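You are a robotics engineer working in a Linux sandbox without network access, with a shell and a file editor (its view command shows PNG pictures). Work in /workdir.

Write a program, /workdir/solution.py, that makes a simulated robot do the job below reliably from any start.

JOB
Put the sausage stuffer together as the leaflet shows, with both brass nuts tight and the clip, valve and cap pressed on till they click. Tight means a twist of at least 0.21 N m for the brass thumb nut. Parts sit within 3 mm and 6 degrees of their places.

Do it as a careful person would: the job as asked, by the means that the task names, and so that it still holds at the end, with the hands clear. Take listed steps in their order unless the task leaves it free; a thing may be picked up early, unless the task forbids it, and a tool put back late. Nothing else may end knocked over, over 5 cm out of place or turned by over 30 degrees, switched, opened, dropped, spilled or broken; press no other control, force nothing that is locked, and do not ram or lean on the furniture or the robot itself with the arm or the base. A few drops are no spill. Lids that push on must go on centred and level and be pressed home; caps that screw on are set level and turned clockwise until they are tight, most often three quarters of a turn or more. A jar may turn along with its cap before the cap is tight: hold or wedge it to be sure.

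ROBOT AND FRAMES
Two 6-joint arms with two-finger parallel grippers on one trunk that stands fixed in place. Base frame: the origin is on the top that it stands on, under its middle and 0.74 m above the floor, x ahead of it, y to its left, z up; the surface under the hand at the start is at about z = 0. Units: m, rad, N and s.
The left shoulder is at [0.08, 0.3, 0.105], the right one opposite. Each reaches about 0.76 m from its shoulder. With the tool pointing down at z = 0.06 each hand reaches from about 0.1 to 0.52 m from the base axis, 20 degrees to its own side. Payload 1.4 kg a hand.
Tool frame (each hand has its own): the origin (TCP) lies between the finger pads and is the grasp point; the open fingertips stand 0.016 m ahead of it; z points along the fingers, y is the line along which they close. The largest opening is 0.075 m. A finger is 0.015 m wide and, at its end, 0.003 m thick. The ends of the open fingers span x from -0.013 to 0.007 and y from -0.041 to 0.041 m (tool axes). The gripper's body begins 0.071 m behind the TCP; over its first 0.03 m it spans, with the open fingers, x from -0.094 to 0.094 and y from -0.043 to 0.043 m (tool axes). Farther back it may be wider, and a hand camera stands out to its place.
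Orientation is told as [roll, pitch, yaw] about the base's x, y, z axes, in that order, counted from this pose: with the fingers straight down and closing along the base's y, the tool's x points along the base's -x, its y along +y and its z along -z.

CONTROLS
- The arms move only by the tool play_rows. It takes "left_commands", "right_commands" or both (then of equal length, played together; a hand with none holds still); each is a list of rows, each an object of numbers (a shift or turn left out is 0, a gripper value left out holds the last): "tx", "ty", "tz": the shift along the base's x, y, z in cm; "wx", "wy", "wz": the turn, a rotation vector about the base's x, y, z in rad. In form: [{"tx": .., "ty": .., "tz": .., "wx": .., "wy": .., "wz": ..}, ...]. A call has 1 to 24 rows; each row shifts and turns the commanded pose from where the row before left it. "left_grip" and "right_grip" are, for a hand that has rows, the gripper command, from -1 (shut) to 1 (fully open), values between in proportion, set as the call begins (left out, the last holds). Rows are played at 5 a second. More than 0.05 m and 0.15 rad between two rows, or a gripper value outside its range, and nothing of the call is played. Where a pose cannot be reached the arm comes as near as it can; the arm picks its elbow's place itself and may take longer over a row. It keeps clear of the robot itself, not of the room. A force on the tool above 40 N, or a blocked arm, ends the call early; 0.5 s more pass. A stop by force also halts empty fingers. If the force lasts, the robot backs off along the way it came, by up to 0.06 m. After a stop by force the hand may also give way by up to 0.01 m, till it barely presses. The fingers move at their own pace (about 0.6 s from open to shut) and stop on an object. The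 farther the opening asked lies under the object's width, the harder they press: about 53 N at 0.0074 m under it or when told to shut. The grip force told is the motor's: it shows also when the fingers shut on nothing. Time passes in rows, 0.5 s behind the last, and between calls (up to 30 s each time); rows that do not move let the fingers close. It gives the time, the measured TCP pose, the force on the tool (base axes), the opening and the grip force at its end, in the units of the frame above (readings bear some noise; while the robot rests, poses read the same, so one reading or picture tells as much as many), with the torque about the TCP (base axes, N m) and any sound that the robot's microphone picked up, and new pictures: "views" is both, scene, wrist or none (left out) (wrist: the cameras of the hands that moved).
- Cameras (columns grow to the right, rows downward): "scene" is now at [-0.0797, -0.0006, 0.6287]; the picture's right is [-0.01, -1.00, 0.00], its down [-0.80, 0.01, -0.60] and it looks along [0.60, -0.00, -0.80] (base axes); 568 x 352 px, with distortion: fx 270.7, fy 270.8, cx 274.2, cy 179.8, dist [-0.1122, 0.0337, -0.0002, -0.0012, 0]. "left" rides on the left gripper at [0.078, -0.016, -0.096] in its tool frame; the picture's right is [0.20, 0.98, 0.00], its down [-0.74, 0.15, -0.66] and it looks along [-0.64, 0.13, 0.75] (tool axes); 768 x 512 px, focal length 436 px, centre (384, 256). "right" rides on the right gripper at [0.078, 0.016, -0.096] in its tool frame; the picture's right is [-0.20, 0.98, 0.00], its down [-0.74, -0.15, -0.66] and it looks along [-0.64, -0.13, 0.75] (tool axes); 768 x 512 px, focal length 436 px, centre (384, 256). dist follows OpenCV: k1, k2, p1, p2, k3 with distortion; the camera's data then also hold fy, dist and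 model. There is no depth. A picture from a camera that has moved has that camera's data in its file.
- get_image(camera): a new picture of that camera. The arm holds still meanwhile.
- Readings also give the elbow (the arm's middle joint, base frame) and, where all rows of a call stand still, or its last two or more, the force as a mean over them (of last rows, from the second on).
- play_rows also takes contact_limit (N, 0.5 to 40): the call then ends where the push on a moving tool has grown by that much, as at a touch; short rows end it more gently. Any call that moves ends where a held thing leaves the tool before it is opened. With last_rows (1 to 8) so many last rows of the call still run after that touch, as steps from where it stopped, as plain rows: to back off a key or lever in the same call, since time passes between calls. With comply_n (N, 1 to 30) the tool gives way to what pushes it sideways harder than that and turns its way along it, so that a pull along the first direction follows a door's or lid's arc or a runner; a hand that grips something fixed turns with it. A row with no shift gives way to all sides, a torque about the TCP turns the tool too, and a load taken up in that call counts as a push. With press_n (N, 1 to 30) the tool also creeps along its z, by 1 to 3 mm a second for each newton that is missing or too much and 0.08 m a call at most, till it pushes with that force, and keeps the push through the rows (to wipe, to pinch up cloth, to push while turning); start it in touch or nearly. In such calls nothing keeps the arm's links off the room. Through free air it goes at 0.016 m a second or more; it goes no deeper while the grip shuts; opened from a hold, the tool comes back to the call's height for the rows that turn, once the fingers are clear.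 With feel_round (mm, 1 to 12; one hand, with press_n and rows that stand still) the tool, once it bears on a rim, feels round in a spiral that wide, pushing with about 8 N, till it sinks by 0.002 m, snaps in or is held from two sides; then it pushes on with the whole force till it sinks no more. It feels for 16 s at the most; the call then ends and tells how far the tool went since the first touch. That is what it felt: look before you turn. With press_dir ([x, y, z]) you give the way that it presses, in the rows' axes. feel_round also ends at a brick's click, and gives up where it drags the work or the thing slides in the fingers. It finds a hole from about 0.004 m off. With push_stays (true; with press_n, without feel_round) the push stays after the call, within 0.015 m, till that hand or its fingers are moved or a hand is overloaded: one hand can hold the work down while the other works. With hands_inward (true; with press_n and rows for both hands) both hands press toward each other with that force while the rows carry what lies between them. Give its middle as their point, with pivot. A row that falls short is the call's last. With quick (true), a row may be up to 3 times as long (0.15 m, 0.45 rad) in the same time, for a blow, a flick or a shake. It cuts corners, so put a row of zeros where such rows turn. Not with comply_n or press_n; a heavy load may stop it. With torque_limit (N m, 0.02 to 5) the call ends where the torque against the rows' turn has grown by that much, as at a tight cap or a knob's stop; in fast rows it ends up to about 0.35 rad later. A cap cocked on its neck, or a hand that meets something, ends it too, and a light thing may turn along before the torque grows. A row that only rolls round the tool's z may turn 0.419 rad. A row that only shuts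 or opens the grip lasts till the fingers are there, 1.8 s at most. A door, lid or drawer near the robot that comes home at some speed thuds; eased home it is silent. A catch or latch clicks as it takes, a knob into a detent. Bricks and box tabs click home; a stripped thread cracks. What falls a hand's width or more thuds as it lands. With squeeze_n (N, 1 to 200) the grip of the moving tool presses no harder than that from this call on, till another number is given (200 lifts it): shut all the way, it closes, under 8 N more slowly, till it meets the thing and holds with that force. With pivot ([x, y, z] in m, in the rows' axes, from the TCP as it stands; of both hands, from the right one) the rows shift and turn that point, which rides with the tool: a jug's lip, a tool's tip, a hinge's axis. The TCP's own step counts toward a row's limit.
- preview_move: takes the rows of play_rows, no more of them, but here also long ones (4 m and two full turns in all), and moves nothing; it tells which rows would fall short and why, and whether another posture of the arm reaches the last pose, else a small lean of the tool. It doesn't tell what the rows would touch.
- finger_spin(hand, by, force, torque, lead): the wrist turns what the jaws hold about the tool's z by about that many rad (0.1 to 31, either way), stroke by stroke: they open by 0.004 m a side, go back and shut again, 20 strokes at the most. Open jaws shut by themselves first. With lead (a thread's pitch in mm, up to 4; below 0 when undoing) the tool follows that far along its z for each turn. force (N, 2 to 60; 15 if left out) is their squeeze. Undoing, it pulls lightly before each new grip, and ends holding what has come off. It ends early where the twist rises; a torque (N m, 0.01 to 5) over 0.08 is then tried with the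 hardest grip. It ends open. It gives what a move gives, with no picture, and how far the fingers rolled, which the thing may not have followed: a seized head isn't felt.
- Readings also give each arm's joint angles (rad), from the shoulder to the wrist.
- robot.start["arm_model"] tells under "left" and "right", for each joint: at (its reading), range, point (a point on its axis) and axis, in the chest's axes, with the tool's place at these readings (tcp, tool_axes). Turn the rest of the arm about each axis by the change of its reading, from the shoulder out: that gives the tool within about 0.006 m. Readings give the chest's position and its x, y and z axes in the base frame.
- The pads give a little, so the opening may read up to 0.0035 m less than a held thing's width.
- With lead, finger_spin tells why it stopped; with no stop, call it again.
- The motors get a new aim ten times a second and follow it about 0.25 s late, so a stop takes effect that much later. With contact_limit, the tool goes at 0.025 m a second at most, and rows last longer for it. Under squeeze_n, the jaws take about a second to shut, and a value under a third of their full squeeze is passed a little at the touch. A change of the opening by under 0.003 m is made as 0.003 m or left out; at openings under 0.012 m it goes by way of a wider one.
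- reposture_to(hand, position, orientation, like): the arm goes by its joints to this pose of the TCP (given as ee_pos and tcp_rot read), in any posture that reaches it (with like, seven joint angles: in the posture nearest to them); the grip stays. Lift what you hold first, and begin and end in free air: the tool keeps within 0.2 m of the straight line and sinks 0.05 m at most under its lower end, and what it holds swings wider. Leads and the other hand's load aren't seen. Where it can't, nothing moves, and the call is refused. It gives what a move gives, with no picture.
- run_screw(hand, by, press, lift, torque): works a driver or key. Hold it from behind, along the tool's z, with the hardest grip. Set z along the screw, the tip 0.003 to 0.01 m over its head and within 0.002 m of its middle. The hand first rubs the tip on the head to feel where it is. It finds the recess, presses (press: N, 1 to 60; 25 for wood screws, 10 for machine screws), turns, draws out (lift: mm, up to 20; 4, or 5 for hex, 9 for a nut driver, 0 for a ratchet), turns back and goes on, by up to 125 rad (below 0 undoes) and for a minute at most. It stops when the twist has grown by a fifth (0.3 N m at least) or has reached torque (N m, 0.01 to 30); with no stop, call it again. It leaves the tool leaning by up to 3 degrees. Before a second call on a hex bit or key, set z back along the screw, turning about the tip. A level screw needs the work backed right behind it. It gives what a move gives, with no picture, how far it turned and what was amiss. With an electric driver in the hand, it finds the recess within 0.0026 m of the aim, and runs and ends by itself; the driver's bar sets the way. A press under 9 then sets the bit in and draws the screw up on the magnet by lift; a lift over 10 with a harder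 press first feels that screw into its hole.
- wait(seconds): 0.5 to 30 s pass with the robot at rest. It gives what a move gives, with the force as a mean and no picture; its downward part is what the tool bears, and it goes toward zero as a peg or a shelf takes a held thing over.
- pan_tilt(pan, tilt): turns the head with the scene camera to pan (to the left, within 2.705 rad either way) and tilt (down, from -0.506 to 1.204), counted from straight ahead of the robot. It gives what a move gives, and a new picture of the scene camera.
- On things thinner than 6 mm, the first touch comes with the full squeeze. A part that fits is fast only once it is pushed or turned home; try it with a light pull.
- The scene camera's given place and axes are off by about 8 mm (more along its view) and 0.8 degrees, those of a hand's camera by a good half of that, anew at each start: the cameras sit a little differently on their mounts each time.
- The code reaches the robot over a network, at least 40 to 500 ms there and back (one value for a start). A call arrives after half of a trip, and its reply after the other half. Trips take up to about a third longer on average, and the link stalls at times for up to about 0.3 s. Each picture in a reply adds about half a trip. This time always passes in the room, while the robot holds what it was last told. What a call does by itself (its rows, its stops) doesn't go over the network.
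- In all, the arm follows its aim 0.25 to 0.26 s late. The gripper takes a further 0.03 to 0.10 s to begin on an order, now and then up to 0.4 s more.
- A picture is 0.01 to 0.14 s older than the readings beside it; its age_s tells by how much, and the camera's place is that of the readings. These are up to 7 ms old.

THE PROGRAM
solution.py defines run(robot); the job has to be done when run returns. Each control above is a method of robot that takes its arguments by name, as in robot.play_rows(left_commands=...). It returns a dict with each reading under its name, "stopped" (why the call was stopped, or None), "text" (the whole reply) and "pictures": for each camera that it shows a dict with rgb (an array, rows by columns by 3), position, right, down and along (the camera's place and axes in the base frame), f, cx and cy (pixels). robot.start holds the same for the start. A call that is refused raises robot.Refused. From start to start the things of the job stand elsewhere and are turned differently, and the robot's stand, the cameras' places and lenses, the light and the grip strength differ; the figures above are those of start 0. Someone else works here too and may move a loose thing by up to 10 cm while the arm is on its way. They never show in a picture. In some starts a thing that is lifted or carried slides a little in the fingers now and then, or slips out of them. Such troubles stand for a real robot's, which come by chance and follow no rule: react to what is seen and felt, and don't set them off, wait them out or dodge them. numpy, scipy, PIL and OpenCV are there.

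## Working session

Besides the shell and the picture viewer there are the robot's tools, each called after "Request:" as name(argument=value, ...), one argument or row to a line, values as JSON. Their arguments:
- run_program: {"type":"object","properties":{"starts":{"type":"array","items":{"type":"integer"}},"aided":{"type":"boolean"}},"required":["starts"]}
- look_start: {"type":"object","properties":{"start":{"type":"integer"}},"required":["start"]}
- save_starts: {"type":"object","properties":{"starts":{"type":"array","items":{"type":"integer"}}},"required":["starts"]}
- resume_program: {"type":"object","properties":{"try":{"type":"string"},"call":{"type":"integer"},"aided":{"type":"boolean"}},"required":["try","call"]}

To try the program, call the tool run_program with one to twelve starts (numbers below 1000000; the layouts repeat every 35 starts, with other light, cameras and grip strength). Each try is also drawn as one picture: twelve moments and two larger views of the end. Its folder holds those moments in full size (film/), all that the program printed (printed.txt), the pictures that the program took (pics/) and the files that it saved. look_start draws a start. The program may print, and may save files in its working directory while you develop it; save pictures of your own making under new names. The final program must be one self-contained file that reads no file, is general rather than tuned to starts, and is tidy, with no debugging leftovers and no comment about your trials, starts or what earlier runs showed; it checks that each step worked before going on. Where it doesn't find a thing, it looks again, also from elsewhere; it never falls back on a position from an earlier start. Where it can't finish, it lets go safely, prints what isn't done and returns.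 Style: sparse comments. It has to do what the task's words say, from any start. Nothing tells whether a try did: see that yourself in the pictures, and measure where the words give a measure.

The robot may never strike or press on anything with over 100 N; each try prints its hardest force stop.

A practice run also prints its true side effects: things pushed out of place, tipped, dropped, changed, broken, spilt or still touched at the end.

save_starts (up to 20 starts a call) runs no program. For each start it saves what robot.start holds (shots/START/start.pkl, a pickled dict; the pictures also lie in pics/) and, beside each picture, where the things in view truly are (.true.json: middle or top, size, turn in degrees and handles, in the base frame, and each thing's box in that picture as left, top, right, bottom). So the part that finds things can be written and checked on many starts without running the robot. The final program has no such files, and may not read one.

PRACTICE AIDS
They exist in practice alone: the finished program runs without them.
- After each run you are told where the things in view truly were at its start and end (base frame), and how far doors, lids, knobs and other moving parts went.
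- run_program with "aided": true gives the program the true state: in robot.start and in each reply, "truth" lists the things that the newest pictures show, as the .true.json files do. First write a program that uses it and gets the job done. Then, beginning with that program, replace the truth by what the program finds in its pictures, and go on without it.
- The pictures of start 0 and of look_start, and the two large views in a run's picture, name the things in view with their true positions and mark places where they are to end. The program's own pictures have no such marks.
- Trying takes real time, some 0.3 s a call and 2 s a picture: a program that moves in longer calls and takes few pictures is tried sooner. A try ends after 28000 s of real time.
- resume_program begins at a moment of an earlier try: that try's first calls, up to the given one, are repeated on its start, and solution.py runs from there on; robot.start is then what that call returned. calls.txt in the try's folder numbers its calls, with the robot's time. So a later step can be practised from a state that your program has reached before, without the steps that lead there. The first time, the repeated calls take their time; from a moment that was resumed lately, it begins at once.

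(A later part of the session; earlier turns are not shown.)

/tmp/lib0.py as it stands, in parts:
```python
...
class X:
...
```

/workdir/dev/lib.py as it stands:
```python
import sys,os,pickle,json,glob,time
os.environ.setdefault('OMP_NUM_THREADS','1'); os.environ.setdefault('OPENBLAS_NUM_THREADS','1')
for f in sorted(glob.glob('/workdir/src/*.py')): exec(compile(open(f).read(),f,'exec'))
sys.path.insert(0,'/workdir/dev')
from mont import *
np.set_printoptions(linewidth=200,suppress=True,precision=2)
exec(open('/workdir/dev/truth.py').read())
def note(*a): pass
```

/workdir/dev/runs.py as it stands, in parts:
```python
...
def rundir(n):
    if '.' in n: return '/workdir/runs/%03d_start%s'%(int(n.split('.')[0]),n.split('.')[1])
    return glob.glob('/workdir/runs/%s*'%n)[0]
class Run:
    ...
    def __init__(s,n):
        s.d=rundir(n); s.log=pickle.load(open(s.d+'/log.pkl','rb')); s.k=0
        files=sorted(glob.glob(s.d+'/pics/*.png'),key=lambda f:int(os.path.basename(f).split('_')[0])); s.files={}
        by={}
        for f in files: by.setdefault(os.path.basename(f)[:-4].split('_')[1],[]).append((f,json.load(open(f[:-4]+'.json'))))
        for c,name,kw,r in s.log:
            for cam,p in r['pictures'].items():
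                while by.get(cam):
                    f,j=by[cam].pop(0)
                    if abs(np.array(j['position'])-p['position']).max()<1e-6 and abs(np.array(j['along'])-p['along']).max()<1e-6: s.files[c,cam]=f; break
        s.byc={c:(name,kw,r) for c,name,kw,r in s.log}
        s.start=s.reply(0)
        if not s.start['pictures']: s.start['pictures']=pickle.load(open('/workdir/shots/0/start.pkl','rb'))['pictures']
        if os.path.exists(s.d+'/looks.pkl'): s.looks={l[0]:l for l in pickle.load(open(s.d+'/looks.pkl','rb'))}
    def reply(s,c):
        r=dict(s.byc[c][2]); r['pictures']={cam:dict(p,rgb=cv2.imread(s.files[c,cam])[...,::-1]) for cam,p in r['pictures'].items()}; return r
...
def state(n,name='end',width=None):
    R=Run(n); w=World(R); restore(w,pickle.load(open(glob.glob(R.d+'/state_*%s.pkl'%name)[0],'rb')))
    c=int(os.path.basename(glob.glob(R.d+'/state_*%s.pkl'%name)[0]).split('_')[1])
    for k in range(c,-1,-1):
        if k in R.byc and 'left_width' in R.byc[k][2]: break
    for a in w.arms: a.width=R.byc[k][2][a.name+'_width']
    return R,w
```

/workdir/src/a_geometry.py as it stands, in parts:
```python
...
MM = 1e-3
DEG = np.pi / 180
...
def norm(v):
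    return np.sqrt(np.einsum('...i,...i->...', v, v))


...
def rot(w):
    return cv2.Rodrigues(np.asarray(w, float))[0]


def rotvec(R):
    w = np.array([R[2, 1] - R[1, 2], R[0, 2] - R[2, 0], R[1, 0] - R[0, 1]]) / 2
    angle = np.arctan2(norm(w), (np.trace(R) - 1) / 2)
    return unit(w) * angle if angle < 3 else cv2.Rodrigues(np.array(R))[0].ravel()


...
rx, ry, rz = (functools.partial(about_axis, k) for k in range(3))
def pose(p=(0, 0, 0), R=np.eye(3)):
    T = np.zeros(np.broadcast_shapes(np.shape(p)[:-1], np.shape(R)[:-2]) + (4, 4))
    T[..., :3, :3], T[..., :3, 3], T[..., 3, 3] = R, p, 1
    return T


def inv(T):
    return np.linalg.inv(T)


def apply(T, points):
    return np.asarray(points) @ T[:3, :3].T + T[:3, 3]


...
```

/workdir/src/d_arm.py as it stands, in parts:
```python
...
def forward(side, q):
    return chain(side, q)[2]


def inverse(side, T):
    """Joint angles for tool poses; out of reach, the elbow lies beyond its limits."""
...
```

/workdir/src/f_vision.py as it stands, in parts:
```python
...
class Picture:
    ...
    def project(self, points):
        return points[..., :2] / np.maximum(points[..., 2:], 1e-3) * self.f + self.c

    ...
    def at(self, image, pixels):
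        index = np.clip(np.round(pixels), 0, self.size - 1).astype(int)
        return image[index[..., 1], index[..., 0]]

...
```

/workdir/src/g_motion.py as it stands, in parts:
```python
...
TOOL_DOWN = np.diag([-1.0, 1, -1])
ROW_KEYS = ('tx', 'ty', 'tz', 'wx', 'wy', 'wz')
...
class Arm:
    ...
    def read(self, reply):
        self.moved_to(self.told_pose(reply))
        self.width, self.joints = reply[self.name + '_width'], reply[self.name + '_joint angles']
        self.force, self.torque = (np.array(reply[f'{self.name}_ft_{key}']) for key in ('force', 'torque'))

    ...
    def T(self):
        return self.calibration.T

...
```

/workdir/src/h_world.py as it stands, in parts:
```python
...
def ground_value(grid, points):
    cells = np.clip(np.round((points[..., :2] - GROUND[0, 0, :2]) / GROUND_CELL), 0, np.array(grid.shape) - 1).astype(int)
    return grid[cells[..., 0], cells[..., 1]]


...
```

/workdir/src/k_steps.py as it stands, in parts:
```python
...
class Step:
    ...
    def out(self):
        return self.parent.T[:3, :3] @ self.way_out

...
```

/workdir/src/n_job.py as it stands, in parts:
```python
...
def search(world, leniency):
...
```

View /tmp/m.png

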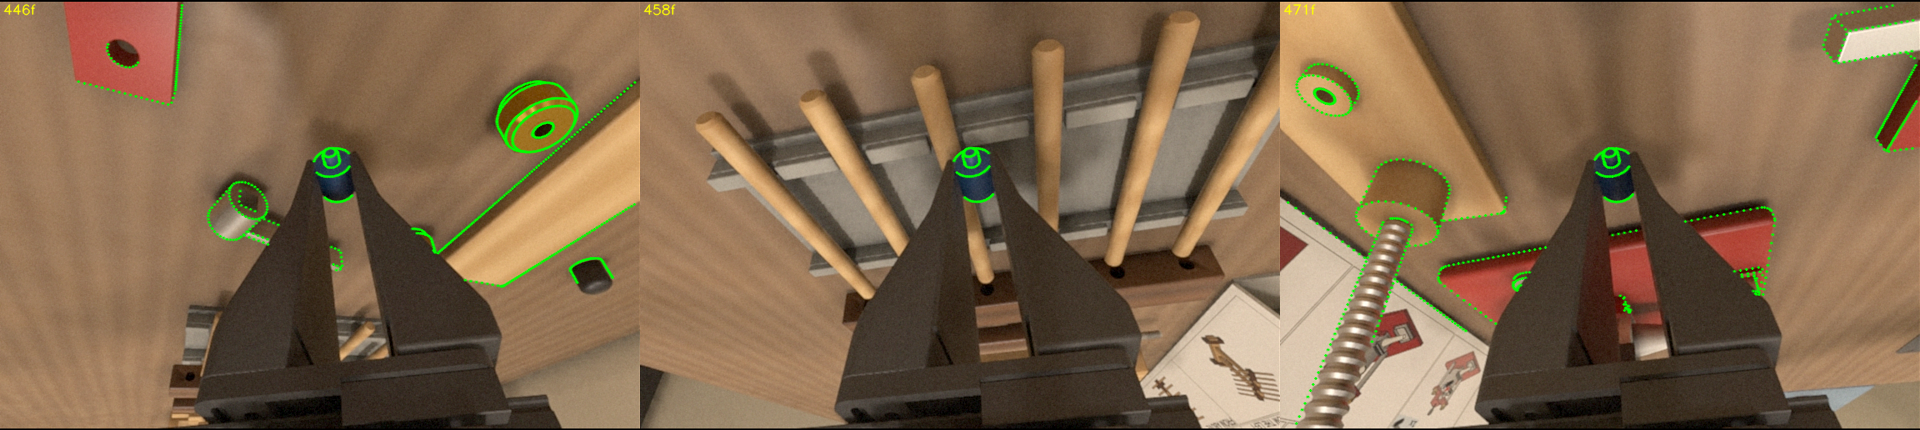

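```bash
cd /workdir && cat > /tmp/b.py <<'E'
exec(open('/workdir/dev/runs.py').read())
np.set_printoptions(linewidth=200,suppress=True,precision=0)
for n in sys.argv[1:]:
    L=pickle.load(open(rundir(n)+'/looks.pkl','rb')); last=[np.zeros(6)]*2; out=[]
    for c,name,focus,s0,s1,w in L:
        for k,a in enumerate(s0['arms']):
            if abs((a[5]-last[k])[:3]).max()>0.012 : out.append('%d%s %s'%(c,'lr'[k],a[5]*1e3))
            last[k]=a[5]
    print(n,*out[:8])
E
python3 /tmp/b.py 29.0 29.1 29.2 29.3 29.4 29.5 29.6 29.7 29.8 29.9 29.10 29.11; cat src/i_find.py
```

```text
29.0 65r [ 3.  5. -5.  3. 12.  6.] 140r [ 0. -1. -5.  3. -1.  2.] 152l [  8.   6. -28.   2.  31. -10.] 177l [ 4.  4. -4. -3.  4.  4.] 331r [29. -6.  5. -5. 55. 25.]
29.1 50l [-9.  1. -2. -5. -6. -5.] 90l [ -5.   9. -21.  21. -10.  -9.] 90r [ 3.  3. -8.  9. 10.  7.] 93l [-0.  4. -8. -2.  4.  2.] 128l [-1. -1. -8. -4. 12.  5.] 164r [ 3. -5. 10. -2.  8.  3.] 176l [ -3.  -5.   0. -26.   4.  -7.] 182r [ 0.  3. -7.  8. -6. -4.]
29.2 287r [  7.   2. -10.   4.  10.   5.] 550l [ -7. -17.   9. -35. -22.  -9.] 615l [-2.  2. -5.  6. -1. -4.] 624r [17. -3.  7. -2. 35.  5.] 705l [  5.  14. -22.  15.   4.   5.] 718l [  4.   8. -16.   2.   6.   7.] 761r [  8. -16.  40. -41. -17.   1.] 796r [  6. -10.  24. -28. -19.  -2.]
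29.3 31l [15. -2.  0.  0.  8. 29.] 135r [ 10.  -9.  16. -14.   8.  12.] 155r [  6.   6.  -7.  -7. -10.   7.] 230r [33. -3. -7.  3. 57. 30.] 263r [ 26. -19.  14. -49.   1.  36.] 290l [ 2.  6. -7.  1.  6.  3.] 290r [ 50.  -9.  -0. -11.  85.  34.]
29.4 30r [ 1.  2. -9. 10.  3.  1.] 41r [ -4.  -4.  10. -12.  -7.  -5.] 149l [ -0. -14.   5. -28.  10.  -9.] 155l [ -0. -10.  -7. -22.  10.  -6.] 279l [ -2.  14. -12. -90.  16.  -0.]
29.5 143l [  3. -13.  13. -31.   6.   0.] 168l [-0.  3. -9.  8. -2. -5.] 236r [  2.  11. -15.  18. -18. -34.] 273r [ 12.  -0.   7. -19.   4. -24.] 292r [  7.  11. -13.   9. -29. -41.] 337r [-1. -0.  1. -6. -6. -7.] 421l [  5.  16. -29.  17.   1. -13.] 428l [  4.  15. -45.  -7. -11. -12.]
29.6 48r [  1.   6. -13.   6.  -6.  -1.] 119r [-3.  0.  4. -4. -9. -6.] 570r [  6. -11.  20. -24.   9.  18.] 648r [ 22.  15. -11.   8.  24.  16.] 655r [15.  5.  3. -7.  2.  4.] 659r [ 15.  17. -23.  27.  19.  23.] 662r [19. -2.  6. -9.  6. 15.] 673r [ 16. -11.  33. -26.  -9.   8.]
29.7 27r [  2.   2. -10.  11.  -1.   0.] 83l [-4.  2.  3. -3. -4. -8.] 135r [-11.  14. -31.  29. -22. -10.] 174r [-10.  22. -47.  41. -16.  -8.] 193r [ -7.  11. -25.  30.  -3. -13.] 226l [  9. -10.  21. -10.  10.   6.] 237r [ -3. -12.  -1.   7.  -5.  -1.] 243l [ 9. -1.  6. -8.  1.  2.]
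29.8 42r [ 1.  1. -1.  1. -7.  4.] 48r [ -0.  10. -13.  10.   1.  -1.] 54l [  1.  -3.   4. -10.  -7.   5.] 77l [  2.  -8.  17. -11.   1.   3.] 77r [ -3.  -7.  12. -11.  -4.   1.] 82l [ 3.  1.  4. -7. -0.  1.] 149r [  3. -10.  20. -20.   4.  11.] 173r [ 17.  -6.  11. -12.  24.  16.]
29.9 27r [ 2. -5. 15. -8.  5.  2.] 38r [11.  2.  1.  2. 12. 17.] 121r [ -0.  -8.  13. -13.   2.  -6.] 130r [ 2. -0. -0. -8. -4.  9.] 143l [ -3. -28.  44. -59.  -3. -10.] 149l [ -2. -28.  31. -49.  -2. -10.] 232l [ 1. -5.  4. -3. -6. -3.] 239r [ -5. -11.  12. -10. -25. -10.]
29.10 140r [ -0.   5. -20. -11. -23.   5.] 145r [ -2.  -5.  -7. -31.  20.   5.] 227l [  4.   1.  -8.  11. -14. -19.] 294r [ 4. -7. 13. -8.  6. -8.] 425l [  0.  14. -27.  17.  15.  10.] 514l [  5.  14. -28.  14.   5.   9.] 533l [  1.   4. -11.   9.   1.   1.] 541l [ 0. -2.  2. -8. -4.  1.]
29.11 228r [  3.   5.  -7.   9. -13. -15.] 261r [  1. -12.  15. -13. -25. -15.] 291r [  3.   2.  -9.  21. -22. -25.] 318r [  3. -14.  18.  -9. -20. -16.] 336r [  7.   9. -29.  44.  -3. -30.] 365r [ 11. -17.  12. -22.  -5.  -3.] 375r [ 11.  -5.  -1.  13. -20.  -8.] 381r [  6.   6. -14.  19. -21. -11.]


# ---------------------------------------------------------------- finding things

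HOLDERS = dict(rod=(-0.105, 0, 0.0105), valve=(-0.0525, 0, 0.017))
MISTAKABLE = {RED: (RED, MEAT), MEAT: (RED, MEAT, STEEL), WHITE: (WHITE, STEEL), STEEL: (WHITE, STEEL, MEAT),
              WOOD: (WOOD, BRASS), BRASS: (BRASS,), BLUE: (BLUE,), BLACK: (BLACK, HOLE)}
# The least edge support, colour match and clear surroundings on which a body counts as found
CREDIBLE = dict(frame=(0.52, 0.5, 0.5), leaflet=(0.56, 0.5, 0), board=(0.53, 0.45, 0.7), barrel=(0.5, 0.2, 0.7),
                yoke=(0.68, 0.2, 0.7), piston=(0.62, 0.5, 0.65), crank=(0.55, 0.3, 0.65), pan=(0.54, 0.45, 0.7),
                horn=(0.62, 0.45, 0.7), clip=(0.63, 0.25, 0.8), rod=(0.54, 0.2, 0.85), cap=(0.7, 0.35, 0.75),
                nut=(0.52, 0.5, 0.7), valve=(0.55, 0.5, 0.7))
CLOSE = 0.42
Candidate = collections.namedtuple('Candidate', 'T shift turn seen')


def grown(mask, steps):
    return ndimage.distance_transform_edt(~mask) <= steps if mask.any() else mask


class Finder:
    """Looks for bodies in one picture, wherever and however they may lie, and charts the table."""

    def __init__(self, world, picture, camera):
        self.world, self.picture, self.camera, self.outlines = world, picture, camera, {}
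        self.view, self.eye = inv(camera.T), camera.T[:3, 3]
        self.robot = picture.valid[::2, ::2] == 0
        for arm in world.arms:
            balls = [link_balls(arm.side, arm.angles), [(*(shoulder(arm.side) - z * EZ), 0.055) for z in (0, 0.06)]]
            if camera is not arm.camera:
                balls.append(placed_balls(arm.T, hand_balls(arm.gap_mm)[-6:]))
            balls = np.concatenate(balls)
            self.robot |= picture.discs(apply(self.view, balls[:, :3]), balls[:, 3])
            self.robot |= grown(picture.silhouette(hand_mesh(arm.gap_mm), self.view @ arm.T), 2)
        self.innocent = np.maximum(picture.materials[TABLE], self.explained())

    def outline(self, body, colours=None):
        if (body, colours) not in self.outlines:
            self.outlines[body, colours] = self.picture.silhouette(body.shape.mesh, self.view @ body.T, colours)
        return self.outlines[body, colours]

    def explained(self, but=()):
        return np.any([self.robot] + [self.outline(body) for body in self.world.known if body.kind not in but], 0)

    def on_plane(self, pixel, height):
        ray = self.picture.rays(pixel) @ self.view[:3, :3]
        return self.eye + ray * (height - self.eye[2]) / min(ray[2], -0.05)

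    def on_ray(self, T, point, pixel):
        """A pose moved over the table until one of its points shows at a pixel."""
        return shifted(T, self.on_plane(pixel, apply(T, point)[2]) - apply(T, point))

    def blobs(self, body):
        """Middles and radii, in pixels, of the unexplained patches that have a body's colour and about its size."""
        picture, mesh, key = self.picture, body.shape.mesh, body.shape.key
        if body.kind == 'leaflet':
            spots = self.world['frame'].middle * EY + [(0.6, y, mesh.centre[2]) for y in (-0.12, 0.12)]
            return [(pixel, 130) for pixel in picture.project(apply(self.view, spots)) if picture.contains(pixel)]
        mask = (picture.materials[key] > 0.4) & ~self.robot
        for other in self.world.known:
            earlier = KINDS.index(other.kind) <= KINDS.index(body.kind)
            if (other.fitted or earlier) and (body.kind, other.kind) != ('barrel', 'leaflet'):
                mask &= ~grown(self.outline(other, (PAPER, *MISTAKABLE[key])), 1.5)
        mask = cv2.morphologyEx(mask.astype(np.uint8), cv2.MORPH_CLOSE, np.ones((3, 3)))
        _, _, stats, middles = cv2.connectedComponentsWithStats(mask)
        found, level = [], apply(body.shape.rests[0], body.shape.key_point)[2]
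        for pixels, middle in zip(4 * stats[1:, cv2.CC_STAT_AREA], 2 * middles[1:] + 0.5):
            spot = self.on_plane(middle, level)
            distance = norm(spot - self.eye)
            misfit = abs(np.log(pixels * (distance / picture.f) ** 2 / (mesh.area[mesh.colours == key].sum() / 4)))
            if misfit > 2 or not 0.04 < spot[0] < 0.8 or abs(spot[1]) > 0.75:
                continue
            ring = apply(self.view, spot + (mesh.radius + 0.012) * ALL_ROUND[:, 0])
            apart = self.innocent[picture.half_size_index(ring)].mean()
            if apart > 0.6 and misfit < 1.2:
                body.glimpses.append((spot * (1, 1, 0), apart ** 2 * np.exp(-misfit ** 2)))
            if apart > 0.4 and distance < CLOSE + 1.5 * mesh.radius + (self.camera is self.world.head):
                found.append((misfit - 2 * apart, middle, np.sqrt(pixels / np.pi)))
        return [blob[1:] for blob in sorted(found, key=lambda blob: blob[0])[:4]]

    def ways_to_lie(self, body, spot):
        """A body's possible poses near a spot, and how sure their level (mm) and their tilt (degrees) are."""
        flat = resting_poses(body.shape, np.zeros((1, 3)), body.shape.rests, 15)
        if body.kind == 'leaflet':
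            return flat[flat[:, 0, 1] > 0.85], 4, 2
        for base in (self.world['board'], self.world['frame']):
            if base.known and body.shape.mesh.radius < 0.05:
                if base.shape.distance(apply(inv(base.T), [(*spot[:2], 0.01)]))[0] < body.shape.mesh.radius + 0.006:
                    leaning = [pose(0.004 * EZ, rot(25 * DEG * R[0])) @ flat[0] for R in ALL_ROUND[::3]]
                    return np.r_[flat, shifted(flat, 0.011 * EZ), leaning], 3.5, 8
        return flat, 0.4, 0.4

    def riders(self, body, T):
        return [(other.shape.mesh, self.view @ T @ inv(body.T) @ other.T) for other in self.world.riders(body)]

    def blockers(self, body, T):
        return self.world.blockers(self.camera.T, body, *self.world.riders(body)) + self.riders(body, T)

    def slide(self, body, T, reach):
        """The best match of a pose that is moved over the table by some pixels and turned a little, and that pose."""
        template = Template(self.picture, body.shape, self.view @ T, self.blockers(body, T))
        if not template.usable:
            return 0, T
        middle = template.points.mean(0)
        poses = [turned(T, angle * DEG * EZ, apply(T, middle)) for angle in (0, -5, 5)]
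        scores = np.array([template.scores(self.picture, self.view @ P, reach) for P in poses])
        k, y, x = np.unravel_index(scores.argmax(), scores.shape)
        pixel = self.picture.project(apply(self.view @ T, middle)) + 2 * np.array([x - reach, y - reach])
        return scores.max(), self.on_ray(poses[k], middle, pixel)

    def fit(self, body, T, level, tilt):
        shift, turn = (6, 6, level), (tilt, tilt, 8)
        guess = self.camera.guess().inverse() @ Guess(T)
        covariance = self.world.belief.covariance(guess) + upright_spread(T, body.shape, shift, turn)
        seen = Sighting(self.picture, body.shape, guess.T, covariance, self.blockers(body, T), guess.T, 10)
        return Candidate(T, shift, turn, seen)

    def candidates(self, body, pixel, radius):
        """Fits of the ways to lie that match a patch of colour about as well as the best one."""
        shape, reach = body.shape, int(min(0.4 * radius + 4, PAD - 5))
        ways, level, tilt = self.ways_to_lie(body, self.on_plane(pixel, 0.015))
        matches = [self.slide(body, self.on_ray(T, shape.key_point, pixel), reach) for T in ways]
        least = max(max(score for score, _ in matches) - 0.1, 0.35)
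        return [self.fit(body, self.slide(body, T, 4)[1], level, tilt) for score, T in matches if score > least]

    def credible(self, body, seen, leniency):
        """Whether a fit is good, mostly in view, and surrounded by bare table or by what is known."""
        picture, T = self.picture, self.camera.T @ seen.T
        inside = np.any([picture.silhouette(*item) for item in [(body.shape.mesh, seen.T), *self.riders(body, T)]], 0)
        band = grown(inside, 2 + 3 * picture.coarseness) & ~grown(inside, 1)
        apart = self.innocent[band].mean()
        shown = seen.length / Edges(picture, body.shape.mesh, seen.T, self.riders(body, T), True).length.sum()
        note('candidate', body, seen, shown, apart, self)
        least = np.r_[CREDIBLE[body.kind], 0.65 if body.shape.sites else 0.5] * (1 - 0.25 * leniency)
        least[0] += (0.05 * sum(norm(apply(T, body.shape.mesh.centre) - ghost) < 0.02 for ghost in body.ghosts)
                     + 0.12 * (body.kind == 'rod' and T[2, 2] < 0.5) - 0.1 * (self.camera is self.world.head))
        return (np.array([seen.support, seen.colour, apart, shown]) > least).all() and seen.surprise < 20

    def identify(self, body, leniency):
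        blobs = self.blobs(body)
        if self.camera is self.world.head and KINDS.index(body.kind) >= KINDS.index('piston'):
            return
        groups = [self.candidates(body, *blob) for blob in blobs]
        if body.kind in HOLDERS and self.world['board'].known:
            groups.append([self.fit(body, self.world['board'].T @ pose(HOLDERS[body.kind]), 0.5, 2)])
        if body.step and body.step.tried and body.step.parent.known:
            groups.append([self.fit(body, shifted(body.step.seat, t * body.step.entry * body.step.out), 4, 3)
                           for t in (0, 0.5, 1)])
        groups = [sorted((c for c in group if c.seen.length), key=lambda c: -c.seen.evidence) for group in groups]
        groups = [group for group in groups if group and self.credible(body, group[0].seen, leniency)]
        if groups:
            self.adopt(body, *max(groups, key=lambda group: group[0].seen.merit))

    def adopt(self, body, best, *others):
        world = self.world
        body.set_down(best.T, np.multiply(best.shift, (3, 3, 1)), best.turn)
        world.belief.absorb(self.camera.guess().inverse() @ body.guess(), best.seen.information, best.seen.pull)
        self.view, self.eye, self.outlines = inv(self.camera.T), self.camera.T[:3, 3], {}
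        self.innocent = np.maximum(self.innocent, self.outline(body))
        pixel = self.picture.project(apply(self.view @ body.T, body.shape.key_point))
        body.rivals = [(0, inv(body.T) @ self.on_ray(other.T, body.shape.key_point, pixel)) for other in others]
        body.sights = [] if self.camera is world.head else [unit(body.middle - self.eye)]
        world.reconsider(self.picture, self.camera, body)
        note('FOUND', body.kind, body.middle / MM, best.seen, len(body.rivals))
        for other in world.known:
            if KINDS.index(other.kind) > KINDS.index(body.kind) and not other.fitted and body.shape.sites:
                if body.shape.distance(apply(inv(body.T) @ other.T, other.shape.cloud)).mean() < 4 * MM:
                    other.lose()
        near = norm(GROUND - body.middle * (1, 1, 0)) - body.shape.mesh.radius
        world.clutter[near < 0.03] = np.minimum(world.clutter[near < 0.03], 1)

    def review(self, body):
        """Tries all ways to lie once more against a body that is well in view."""
        picture, mesh, T = self.picture, body.shape.mesh, self.view @ body.T
        shown, whole = (Edges(picture, mesh, T, *rest).length.sum() for rest in ([self.blockers(body, body.T)], [[], True]))
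        if shown < 0.55 * whole or norm(body.middle - self.eye) > CLOSE + mesh.radius:
            return
        body.sights.append(unit(body.middle - self.eye))
        if body.kind != 'rod' and body.middle[2] < body.shape.mesh.radius + 0.02:
            others = self.candidates(body, picture.project(apply(T, body.shape.key_point)), 0)
            body.rivals += [(-1.2 * RIVAL_MARGIN, inv(body.T) @ other.T) for other in others]
            if self.world.reconsider(picture, self.camera, body):
                self.world.measure(picture, self.camera, body, True)

    def chart(self):
        """Notes which parts of the table have been seen, and which of them bear something unknown."""
        world, picture = self.world, self.picture
        cells = picture.half_size_index(apply(self.view, GROUND))
        free, bare = ~grown(self.explained(), 3)[cells], picture.materials[TABLE][cells] > 0.3
        close = (norm(GROUND - self.eye) < CLOSE) & ~grown(self.explained(but=('board', 'frame'))[cells], 2)
        world.clutter[free] = np.where(bare, 0, world.clutter + 1)[free]
        world.unseen[~grown(~(free & bare), 2)] *= 0.1
        if self.camera is world.head:
            world.paper[free] = picture.materials[PAPER][cells][free] > 0.4
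        else:
            world.unseen[close] *= 0.35
        tall = (ndimage.uniform_filter(world.paper * 1.0, (15, 7)) > 0.6) & (GROUND[..., 0] > 0.53)
        world.relief = np.maximum(grown(tall, 4) * TALL_HEIGHT,
                                  ndimage.binary_opening(world.clutter > 1, np.ones((3, 3))) * CLUTTER_HEIGHT)


def scan(world, picture, camera, leniency=0, found=()):
    finder = Finder(world, picture, camera)
    for body in world.bodies:
        if not body.known:
            finder.identify(body, leniency)
        elif body in found and (body.doubtful or body.kind == 'board' and not world['rod'].known):
            finder.review(body)
    finder.chart()
```

```bash
cd /workdir && cat > /tmp/b.py <<'E'
exec(open('/workdir/dev/runs.py').read())
np.set_printoptions(linewidth=200,suppress=True,precision=1)
def told(r,n):
    a,b,g=r[n+'_tcp_rot']; return pose(r[n+'_ee_pos'],rz(g)@ry(b)@rx(a)@TOOL_DOWN)
for n in sys.argv[1:]:
    L=pickle.load(open(rundir(n)+'/log.pkl','rb')); cmd={a:told(L[0][3],a) for a in ('left','right')}; off={a:np.zeros(3) for a in cmd}; k=0
    for c,name,kw,r in L[1:]:
        if name=='reposture_to':
            a,b,g=kw['orientation']; cmd[kw['hand']]=pose(kw['position'],rz(g)@ry(b)@rx(a)@TOOL_DOWN); off[kw['hand']]*=0
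        if name!='play_rows': continue
        for a in cmd:
            if a+'_commands' in kw:
                for row in kw[a+'_commands']:
                    v=np.array([row[x] for x in ROW_KEYS]); T=cmd[a]; cmd[a]=pose(T[:3,3]+v[:3]/100,rot(v[3:])@T[:3,:3])
                d=(cmd[a][:3,3]-told(r,a)[:3,3])/MM
                if norm(d-off[a])>5 and not r['stopped'] and norm(r[a+'_ft_force'])<8 and k<14:
                    k+=1; print(n,c,a,len(kw[a+'_commands']),'last step %.1f'%norm(v[:3]*10),'off',off[a],'->',d,[t[:90] for t in r['text'].splitlines() if not t.startswith(('left_','right_','time_s','chest','head','stops so far'))])
                off[a]=d
E
python3 /tmp/b.py 29.0 29.8
```

```text
29.0 12 left 24 last step 15.2 off [ 1.  -0.8  1.8] -> [-2.9  1.  -1.3] ["left joints allow a turn about the tool's z of: [2.094, -2.094]"]
29.0 15 right 24 last step 23.0 off [ 0.7 -2.5  4. ] -> [ 2.4  2.5 -1.6] ["right joints allow a turn about the tool's z of: [0.698, -3.316]"]
29.0 27 right 17 last step 0.0 off [-1.4 -0.7 -1.3] -> [ 2.4 -0.4  2.6] ["right joints allow a turn about the tool's z of: [2.094, -2.269]"]
29.0 32 left 16 last step 0.0 off [-0.5 -1.6 -2.5] -> [1.2 1.  1.6] ["left joints allow a turn about the tool's z of: [2.094, -2.094]"]
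29.0 38 right 24 last step 9.3 off [ 2.5  2.2 -1. ] -> [-2.5  2.  -0.4] ["right joints allow a turn about the tool's z of: [2.618, -1.571]"]
29.0 47 left 22 last step 0.0 off [ 2.9 -1.4  0.9] -> [-2.3 -0.3 -2. ] ["left joints allow a turn about the tool's z of: [2.094, -2.094]"]
29.0 64 left 16 last step 0.0 off [-2.3 -0.3 -2. ] -> [ 2.3  2.1 -0.6] ["left joints allow a turn about the tool's z of: [4.014, -0.349]"]
29.0 71 left 19 last step 0.0 off [2.4 2.1 1.7] -> [-0.2 -1.9 -1.2] ["left joints allow a turn about the tool's z of: [2.094, -2.269]"]
29.0 318 left 11 last step 0.0 off [ 1.6  0.2 -1.7] -> [-0.8 -0.3  3.3] ["left joints allow a turn about the tool's z of: [1.047, -3.142]"]
29.8 4 right 18 last step 0.0 off [0. 0. 0.] -> [ 0.6 -2.6  4.6] ["right joints allow a turn about the tool's z of: [2.094, -2.094]"]
29.8 13 right 21 last step 0.0 off [ 0.6 -2.6  4.6] -> [1.2 1.4 0.3] ["right joints allow a turn about the tool's z of: [0.175, -4.014]"]
29.8 17 right 21 last step 0.0 off [1.2 1.4 0.3] -> [-3.6  1.  -2. ] ["right joints allow a turn about the tool's z of: [2.094, -2.094]"]
29.8 19 left 20 last step 0.0 off [-0.2  1.2  3.5] -> [-1.3 -1.8 -1.6] ["left joints allow a turn about the tool's z of: [0.349, -4.363]"]
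29.8 22 left 12 last step 0.0 off [-1.3 -1.8 -1.6] -> [1.3 1.7 1. ] ["left joints allow a turn about the tool's z of: [0.175, -4.014]"]
29.8 25 left 22 last step 0.0 off [1.3 1.7 1. ] -> [-2.7 -0.5 -2.6] ["left joints allow a turn about the tool's z of: [2.094, -2.094]"]
29.8 27 right 16 last step 0.0 off [-3.6  1.  -2. ] -> [1.9 2.5 0. ] ["right joints allow a turn about the tool's z of: [2.094, -2.269]"]
29.8 30 right 16 last step 0.0 off [1.9 2.5 0. ] -> [-1.5  0.  -3.4] ["right joints allow a turn about the tool's z of: [2.094, -2.094]"]
29.8 35 left 21 last step 0.0 off [-2.2  1.4 -2.2] -> [ 1.4 -3.2  2.4] ["left joints allow a turn about the tool's z of: [3.84, -0.524]"]
29.8 41 right 14 last step 0.0 off [-1.5  0.  -3.4] -> [2.  0.6 0.7] ["right joints allow a turn about the tool's z of: [1.745, -2.443]"]
29.8 50 left 24 last step 11.7 off [-1.5 -3.2 -0.2] -> [ 0.9 -0.5  4.3] ["left joints allow a turn about the tool's z of: [2.094, -2.094]"]
29.8 79 left 24 last step 6.1 off [-1.3 -3.1 -1.3] -> [0.1 1.4 1.1] ["left joints allow a turn about the tool's z of: [1.745, -2.443]"]
29.8 86 left 24 last step 2.7 off [-2.4 -0.1 -1.4] -> [ 2.4 -1.3  0.8] ["left joints allow a turn about the tool's z of: [2.618, -1.745]"]
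29.8 101 right 24 last step 19.7 off [-1.2 -1.6  0.8] -> [2.7 1.6 0.3] ["right joints allow a turn about the tool's z of: [1.571, -2.618]"]
```

```bash
cd /workdir && cat > /tmp/b.py <<'E'
exec(open('/workdir/dev/runs.py').read())
np.set_printoptions(linewidth=200,suppress=True,precision=1)
def told(r,n):
    a,b,g=r[n+'_tcp_rot']; return pose(r[n+'_ee_pos'],rz(g)@ry(b)@rx(a)@TOOL_DOWN)
for n in sys.argv[1:]:
    L=pickle.load(open(rundir(n)+'/log.pkl','rb')); cmd={a:told(L[0][3],a) for a in ('left','right')}; off={a:np.zeros(3) for a in cmd}; k=0
    looks={l[0]:l for l in pickle.load(open(rundir(n)+'/looks.pkl','rb'))}
    for c,name,kw,r in L[1:]:
        if c in looks:
            for a,s,st in zip(cmd,(1,-1),looks[c][3]['arms']):
                d=(forward(s,st[4])[:3,3]-cmd[a][:3,3])/MM
                if norm(d-off[a])>1 and k<12: k+=1; print(n,c,a,'aim-cmd',d,'cmd-told',(cmd[a][:3,3]-told(r,a)[:3,3])/MM,'fk(q)-told',(forward(s,st[1])[:3,3]-told(r,a)[:3,3])/MM,'bias',st[5]*1e3)
                off[a]=d
        if name=='reposture_to':
            a,b,g=kw['orientation']; cmd[kw['hand']]=pose(kw['position'],rz(g)@ry(b)@rx(a)@TOOL_DOWN)
        if name!='play_rows': continue
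        for a in cmd:
            for row in kw.get(a+'_commands',[]):
                v=np.array([row[x] for x in ROW_KEYS]); T=cmd[a]; cmd[a]=pose(T[:3,3]+v[:3]/100,rot(v[3:])@T[:3,:3])
E
python3 /tmp/b.py 29.0 29.8
```

```text
(no output)
```

```bash
cd /workdir && sed -i 's/if norm(d-off\[a\])>1 and k<12/if abs(st[5]-off.get(a+"b",0))[:3].max()>0.012 and k<7/; s/off\[a\]=d/off[a+"b"]=st[5]/; s/print(n,c,a,/print(n,c,a,"aim-q",(st[4]-st[1])*1e3,/' /tmp/b.py && python3 /tmp/b.py 29.0 29.8
```

```text
Traceback (most recent call last):
  File "/tmp/b.py", line 12, in <module>
    if abs(st[5]-off.get(a+"b",0))[:3].max()>0.012 and k<7: k+=1; print(n,c,a,"aim-q",(st[4]-st[1])*1e3,'aim-cmd',d,'cmd-told',(cmd[a][:3,3]-told(r,a)[:3,3])/MM,'fk(q)-told',(forward(s,st[1])[:3,3]-told(r,a)[:3,3])/MM,'bias',st[5]*1e3)
                                                                                                                                             ~~~~^^^^^
  File "/tmp/b.py", line 4, in told
    a,b,g=r[n+'_tcp_rot']; return pose(r[n+'_ee_pos'],rz(g)@ry(b)@rx(a)@TOOL_DOWN)
          ~^^^^^^^^^^^^^^
KeyError: 'right_tcp_rot'
```

```bash
cd /workdir && sed -i "s/,'cmd-told'.*,'bias'/,'bias'/" /tmp/b.py && python3 /tmp/b.py 29.0 29.8
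```

```text
29.0 65 right aim-q [11.4  6.9 -9.3 10.9 17.8 14.2] aim-cmd [ 0. -0. -0.] bias [ 3.5  5.2 -5.3  2.8 11.7  6.3]
29.0 140 right aim-q [ 1.8  3.1 -6.6 -4.5  5.3  8.6] aim-cmd [-0. -0. -0.] bias [ 0.3 -0.6 -5.3  2.6 -0.8  1.8]
29.0 152 left aim-q [  9.8  10.  -31.   -5.4  27.9 -17.3] aim-cmd [0. 0. 0.] bias [  7.8   6.4 -28.    1.7  31.2 -10. ]
29.0 177 left aim-q [ 0.9  5.6 -4.9  4.9  9.2 12.5] aim-cmd [-0. -0.  0.] bias [ 3.7  4.  -3.8 -3.5  4.   4.3]
29.0 331 right aim-q [45.9 -5.  -1.1  6.4 50.3 21.9] aim-cmd [-0. -0.  0.] bias [29.4 -6.2  5.  -4.7 54.5 24.5]
29.8 42 right aim-q [ -2.3   5.4  -1.7  -7.1 -13.6  12.1] aim-cmd [ 0. -0. -0.] bias [ 1.3  1.3 -0.7  1.  -7.2  4.3]
29.8 48 right aim-q [ -4.5  10.8 -17.6  17.6   4.2 -10. ] aim-cmd [ 0. -0. -0.] bias [ -0.2   9.8 -13.    9.7   1.5  -0.9]
29.8 54 left aim-q [  1.5  -7.8   5.7 -19.2   0.6  12.3] aim-cmd [ 0. -0. -0.] bias [ 1.4 -3.   4.2 -9.7 -6.6  4.9]
29.8 77 left aim-q [ 2.9 -7.6 18.1 -2.6 -3.8 10. ] aim-cmd [ 0. -0. -0.] bias [  1.6  -7.6  17.5 -11.1   1.2   3.4]
29.8 77 right aim-q [ -8.5 -14.   21.5 -19.6  -2.3   4.9] aim-cmd [-0. -0. -0.] bias [ -2.9  -6.9  11.9 -10.8  -3.5   0.9]
29.8 82 left aim-q [ 5.5  2.7  2.9  3.3 -6.  -6.2] aim-cmd [ 0.  0. -0.] bias [ 2.9  0.9  3.7 -6.7 -0.4  1.4]
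29.8 149 right aim-q [ 10.1 -13.1  19.6 -11.4   4.    8.4] aim-cmd [-0.  0.  0.] bias [  2.8  -9.9  20.5 -20.5   4.2  11. ]
```

```bash
cd /workdir && cat > /tmp/b2.py <<'E'
exec(open('/workdir/dev/runs.py').read())
np.set_printoptions(linewidth=200,suppress=True,precision=1)
def told(r,n):
    a,b,g=r[n+'_tcp_rot']; return pose(r[n+'_ee_pos'],rz(g)@ry(b)@rx(a)@TOOL_DOWN)
n,a,lo,hi=sys.argv[1:]; s=1 if a=='left' else -1
L=pickle.load(open(rundir(n)+'/log.pkl','rb')); cmd=told(L[0][3],a)
for c,name,kw,r in L[1:]:
    if name=='reposture_to' and kw['hand']==a:
        x,b,g=kw['orientation']; cmd=pose(kw['position'],rz(g)@ry(b)@rx(x)@TOOL_DOWN)
    if name=='play_rows':
        for row in kw.get(a+'_commands',[]):
            v=np.array([row[x] for x in ROW_KEYS]); cmd=pose(cmd[:3,3]+v[:3]/100,rot(v[3:])@cmd[:3,:3])
    if int(lo)<=c<=int(hi): print(c,name,[(k[0],len(v)) for k,v in kw.items() if 'commands' in k],*([(cmd[:3,3]-told(r,a)[:3,3])/MM,(inverse(s,cmd)-inverse(s,told(r,a)))*1e3,np.round(r[a+'_joint angles'],2).tolist()] if a+'_ee_pos' in r else []))
E
python3 /tmp/b2.py 29.0 right 318 332; python3 /tmp/b2.py 29.8 right 430 453
```

```text
318 play_rows [('l', 11)] [1.  3.8 2.1] [19.1  8.6 -9.8 -4.7 30.7 23.3] [0.78, -0.38, 0.0, 2.09, 0.64, 1.63, 0.09]
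319 get_image []
320 get_image []
321 play_rows [('l', 8)] [1.  3.9 2.2] [ 19.4   8.9 -10.4  -4.4  30.9  23.6] [0.78, -0.38, 0.0, 2.09, 0.64, 1.63, 0.09]
322 get_image []
323 preview_move [('r', 24)]
324 play_rows [('r', 24)] [-1.   5.6 -0.6] [41.1 -8.2  3.7  7.5 48.  23.3] [-0.47, -0.34, 0.0, 1.25, 1.14, 1.53, 0.03]
325 play_rows [('r', 4)] [ 0.   6.  -0.2] [46.3 -9.4  5.3  3.6 50.9 21.2] [-0.57, -0.33, 0.0, 1.18, 1.18, 1.52, 0.03]
326 preview_move [('l', 24)]
327 preview_move [('l', 17)]
328 play_rows [('l', 24)] [0.4 5.8 0.1] [46.1 -6.1  0.7  5.8 50.5 22. ] [-0.57, -0.33, 0.0, 1.19, 1.18, 1.52, 0.03]
329 play_rows [('l', 24)] [0.5 5.7 0.3] [45.9 -4.9 -1.2  6.5 50.3 21.9] [-0.57, -0.33, 0.0, 1.19, 1.18, 1.52, 0.03]
330 play_rows [('l', 4)] [0.5 5.7 0.3] [45.9 -4.9 -1.2  6.5 50.3 21.9] [-0.57, -0.34, 0.0, 1.19, 1.18, 1.52, 0.03]
331 get_image []
332 play_rows [('l', 7)] [0.5 5.7 0.3] [45.9 -4.9 -1.2  6.5 50.3 21.9] [-0.57, -0.34, 0.0, 1.19, 1.18, 1.52, 0.03]
430 preview_move [('l', 20)]
431 play_rows [('l', 22)] [2.4 8.9 2.7] [ 11.4  14.6 -11.5 -22.7   2.2 -16.5] [0.88, -0.04, 0.0, 1.66, 0.74, 1.58, -0.84]
432 preview_move [('r', 11)]
433 preview_move [('r', 13)]
434 play_rows [('r', 13)] [-0.9 10.2  2. ] [25.1  1.4 -9.8 -1.8  2.6 13.1] [0.33, 0.46, 0.0, 1.34, 1.17, 1.52, -0.16]
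435 get_image []
436 play_rows [('r', 6)] [ 2.9  9.7 -0.4] [ 26.7   1.4  -0.3 -25.3  17.5   9.8] [0.35, 0.49, 0.0, 1.46, 1.02, 1.52, -0.15]
437 get_image []
438 play_rows [('r', 4)] [3.3 9.9 1.9] [ 27.6  -2.5  -3.7 -22.2  20.1   9.8] [0.35, 0.52, 0.0, 1.5, 0.96, 1.52, -0.15]
439 play_rows [('r', 3)] [1.5 8.5 5.7] [ 26.2  -6.3 -13.   -1.2  20.3   8.4] [0.35, 0.52, 0.0, 1.5, 0.95, 1.52, -0.15]
440 play_rows [('r', 5)] [2.9 8.5 1.2] [ 25.4   1.2  -6.5 -15.6  18.6  -3.5] [0.35, 0.53, 0.0, 1.52, 0.91, 1.53, -0.15]
441 play_rows [('r', 1)] [3.1 8.2 1.4] [ 24.4   0.4  -6.1 -16.2  18.6  -2.4] [0.35, 0.53, 0.0, 1.52, 0.91, 1.53, -0.15]
442 play_rows [('r', 7)] [1.8 8.3 4.5] [ 24.6  -0.3 -17.1   0.8  15.4  -4.7] [0.35, 0.5, 0.0, 1.44, 1.01, 1.53, -0.15]
443 get_image []
444 preview_move [('r', 16)]
445 play_rows [('r', 18)] [4.1 9.3 2.8] [ 35.3  35.9 -52.2  27.3  26.7  21.6] [0.55, 0.06, 0.0, 2.05, 1.0, 1.75, 1.63]
446 get_image []
447 play_rows [('r', 5)] [ 4.  10.2  1.5] [ 35.8  40.6 -54.7  29.2  25.3  22.3] [0.56, 0.12, 0.0, 2.08, 0.91, 1.77, 1.64]
448 play_rows [('r', 3)] [0.2 9.4 1.9] [ 31.7  40.8 -56.5  44.8   9.8  13.9] [0.56, 0.13, 0.0, 2.07, 0.92, 1.77, 1.65]
449 play_rows [('r', 3)] [-0.4  9.2  1.9] [ 35.6  39.8 -55.9  45.2  15.5   5.9] [0.55, 0.13, 0.0, 2.07, 0.93, 1.76, 1.64]
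450 play_rows [('r', 3)] [1.  8.3 1.8] [ 38.3  40.7 -56.6  45.8  29.   21.8] [0.56, 0.13, 0.0, 2.07, 0.93, 1.76, 1.64]
451 play_rows [('r', 5)] [ 4.9  9.9 -0.7] [ 34.4  47.1 -53.7  23.3  26.6  21.3] [0.56, 0.13, 0.0, 2.09, 0.9, 1.77, 1.64]
452 reposture_to [] [ 0.1 -2.1 -0.5] [-0.3  7.6 -7.5 13.7  9.6  7.1] [0.6, 0.16, 0.0, 2.04, 0.92, 1.78, 1.65]
453 play_rows [('r', 5)] [ 0.2 -0.7  1.2] [ 3.1 -0.5 -4.9  8.   9.2  4.4] [0.62, 0.16, 0.0, 1.92, 1.06, 1.78, 1.65]
```

```bash
cd /workdir && cat > /tmp/b3.py <<'E'
exec(open('/workdir/dev/runs.py').read())
import collections
C=collections.Counter(); ex={}
for n in ('29.0','29.8','29.6'):
    for c,name,kw,r in pickle.load(open(rundir(n)+'/log.pkl','rb'))[1:]:
        for t in r['text'].splitlines():
            k=name+' '+re.sub(r'[-\d.]+','#',t)[:110]; C[k]+=1; ex[k]=t
for k,v in C.most_common():
    if not re.search(r' (left|right)_',k): print(v,k.split()[0],ex[k][:260])
E
python3 /tmp/b3.py | head -50
```

```text
1503 play_rows time_s: 2683.7
1503 play_rows chest position: [-0.0, -0.0, 0.1049]
1503 play_rows chest axes: [[1.0, 0.0, 0.0], [0.0, 1.0, 0.0], [0.0, 0.0, 1.0]]
1503 play_rows head pan, tilt: [0.042, 0.911]
913 get_image taken
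819 play_rows left joints allow a turn about the tool's z of: [3.665, -1.047]
684 play_rows right joints allow a turn about the tool's z of: [0.175, -1.222]
471 play_rows stops so far: 1, the hardest at 42 N
406 preview_move every row is in reach
65 reposture_to time_s: 2650.5
65 reposture_to chest position: [-0.0, -0.0, 0.1049]
65 reposture_to chest axes: [[1.0, 0.0, 0.0], [0.0, 1.0, 0.0], [0.0, 0.0, 1.0]]
65 reposture_to head pan, tilt: [0.042, 0.911]
34 play_rows stopped in row 4 (left hand): the force on the tool changed by as much as was asked; the commanded pose now lies on the row's line, as far along as the tool got
19 reposture_to stops so far: 1, the hardest at 42 N
13 play_rows stopped in row 3 (right hand): the force on the tool changed by as much as was asked; the commanded pose now lies on the row's line, as far along as the tool got
6 play_rows heard: snap
3 play_rows stopped in row 17 (left hand): the held thing left the tool; the commanded pose is now the measured one
3 play_rows the left tool went since the first touch: [0.0023, -0.0012, -0.0073]
2 play_rows the right tool went since the first touch: [-0.0015, 0.0, -0.0012]
2 play_rows stopped in row 3 (left hand): it sank and bears again, or is held from two sides; the commanded pose is now the measured one
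2 play_rows stopped in row 3 (right hand): the force on the tool passed its limit at 42 N (the readings are from after the stop); the commanded pose is now the measured one
1 play_rows left hand out of reach, approached as far as the arm can: row 1 (row 1: the arm can't take that pose from this posture; short by 0.0 m and 0.052 rad)
```

```bash
cd /workdir && cat > /tmp/b4.py <<'E'
exec(open('/workdir/dev/runs.py').read())
np.set_printoptions(linewidth=200,suppress=True,precision=2)
def told(r,n):
    a,b,g=r[n+'_tcp_rot']; return pose(r[n+'_ee_pos'],rz(g)@ry(b)@rx(a)@TOOL_DOWN)
Ls=[pickle.load(open(rundir('29.%d'%k)+'/log.pkl','rb')) for k in (0,8,6,1,2,5)]
def test(f,show=False):
    E=[]; X=[]
    for L in Ls:
        cmd={a:told(L[0][3],a) for a in ('left','right')}; hist={a:[] for a in cmd}
        for c,name,kw,r in L[1:]:
            if name=='reposture_to':
                a,b,g=kw['orientation']; cmd[kw['hand']]=pose(kw['position'],rz(g)@ry(b)@rx(a)@TOOL_DOWN); hist[kw['hand']]=[]
            if name!='play_rows': continue
            for a in cmd:
                if a+'_commands' in kw:
                    T0=cmd[a]; V=[]
                    for row in kw[a+'_commands']:
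                        v=f(np.array([row[x] for x in ROW_KEYS])); T=cmd[a]; cmd[a]=pose(T[:3,3]+v[:3]/100,rot(v[3:])@T[:3,:3]); V.append(v)
                    V=np.array(V)
                    if not r['stopped'] and norm(r[a+'_ft_force'])<8 and norm(V[-1])<1e-4:
                        e=np.r_[(cmd[a][:3,3]-told(r,a)[:3,3])/MM,rotvec(cmd[a][:3,:3]@told(r,a)[:3,:3].T)/DEG]; E.append(e); X.append((len(hist[a]),sum(hist[a])))
                    hist[a].append(norm(V[:,:3]).sum())
    E=np.array(E); X=np.array(X)
    if show:
        for lo,hi in ((0,5),(5,30),(30,100),(100,300),(300,9999)): k=(X[:,1]>=lo)&(X[:,1]<hi); print(lo,k.sum(),E[k].mean(0),E[k].std(0))
    return E.std(0)
print(test(lambda v:v,True))
for q in (0.1,0.01): print(q,test(lambda v:np.r_[np.round(v[:3]/q)*q,v[3:]]))
for q in (0.01,0.001): print(q,test(lambda v:np.r_[v[:3],np.round(v[3:]/q)*q]))
E
python3 /tmp/b4.py
```

```text
0 231 [ 0.17 -0.1   0.78 -0.07 -0.13 -0.04] [1.94 1.19 2.3  0.42 0.64 0.43]
5 182 [ 0.37 -0.03  0.38 -0.   -0.14 -0.01] [1.88 1.19 1.9  0.38 0.64 0.58]
30 627 [-0.27  0.23 -0.2   0.13  0.06 -0.09] [1.62 1.42 1.63 0.41 0.46 0.72]
100 482 [ 0.7  -0.15  0.91 -0.09 -0.35 -0.07] [2.05 2.34 2.75 0.61 0.78 0.56]
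300 666 [ 0.12  2.06  0.53  0.02 -0.49  0.06] [2.61 3.6  2.41 0.74 0.76 0.98]
[2.14 2.63 2.29 0.58 0.7  0.75]
0.1 [12.17  8.46 17.23  0.58  0.7   0.75]
0.01 [2.12 2.5  2.25 0.58 0.7  0.75]
0.01 [ 2.14  2.63  2.29 10.51 11.08  5.76]
0.001 [2.14 2.63 2.29 0.68 0.77 0.79]
```

```bash
cd /workdir && cat > dev/maps.py <<'E'
"""maps.py RUN:state ... : clutter map (green bare, grey unknown, red relief, yellow clutter without relief) over the first scene picture, top view"""
exec(open('/workdir/dev/runs.py').read())
out=[]
for a in sys.argv[1:]:
    n,name=a.split(':'); R,w=state(n,name)
    c=max(c for c,cam in R.files if cam=='scene' and c<12)
    pic=Picture(R.reply(c)['pictures']['scene'])
    G=np.stack(np.meshgrid(np.arange(0,80,0.25),np.arange(-75,76,0.25),0,indexing='ij'),-1)[:,:,0]*0.01
    img=pic.at(pic.rgb,pic.project(apply(inv(w.head.T),G))).astype(float); top=img.copy()
    cl,re_=ground_value(w.clutter,G),ground_value(w.relief,G)
    for m,col in (((cl==0)&(re_==0),(0,160,0)),((cl>0)&(re_==0),(255,255,0)),(re_>0,(255,0,0))): img[m]=0.7*img[m]+0.3*np.array(col)
    im=np.ascontiguousarray(img[::-1,::-1,::-1].astype(np.uint8)); cv2.putText(im,a,(5,15),0,0.5,(255,255,255)); out.append(im)
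while len(out)%3: out.append(out[0]*0)
cv2.imwrite('/tmp/m.png',np.vstack([np.hstack(out[k:k+3]) for k in range(0,len(out),3)]))
E
python3 dev/maps.py 29.8:valve 29.11:horn 29.6:crank 29.1:horn 29.2:horn 29.3:horn
```

```text
(no output)
```

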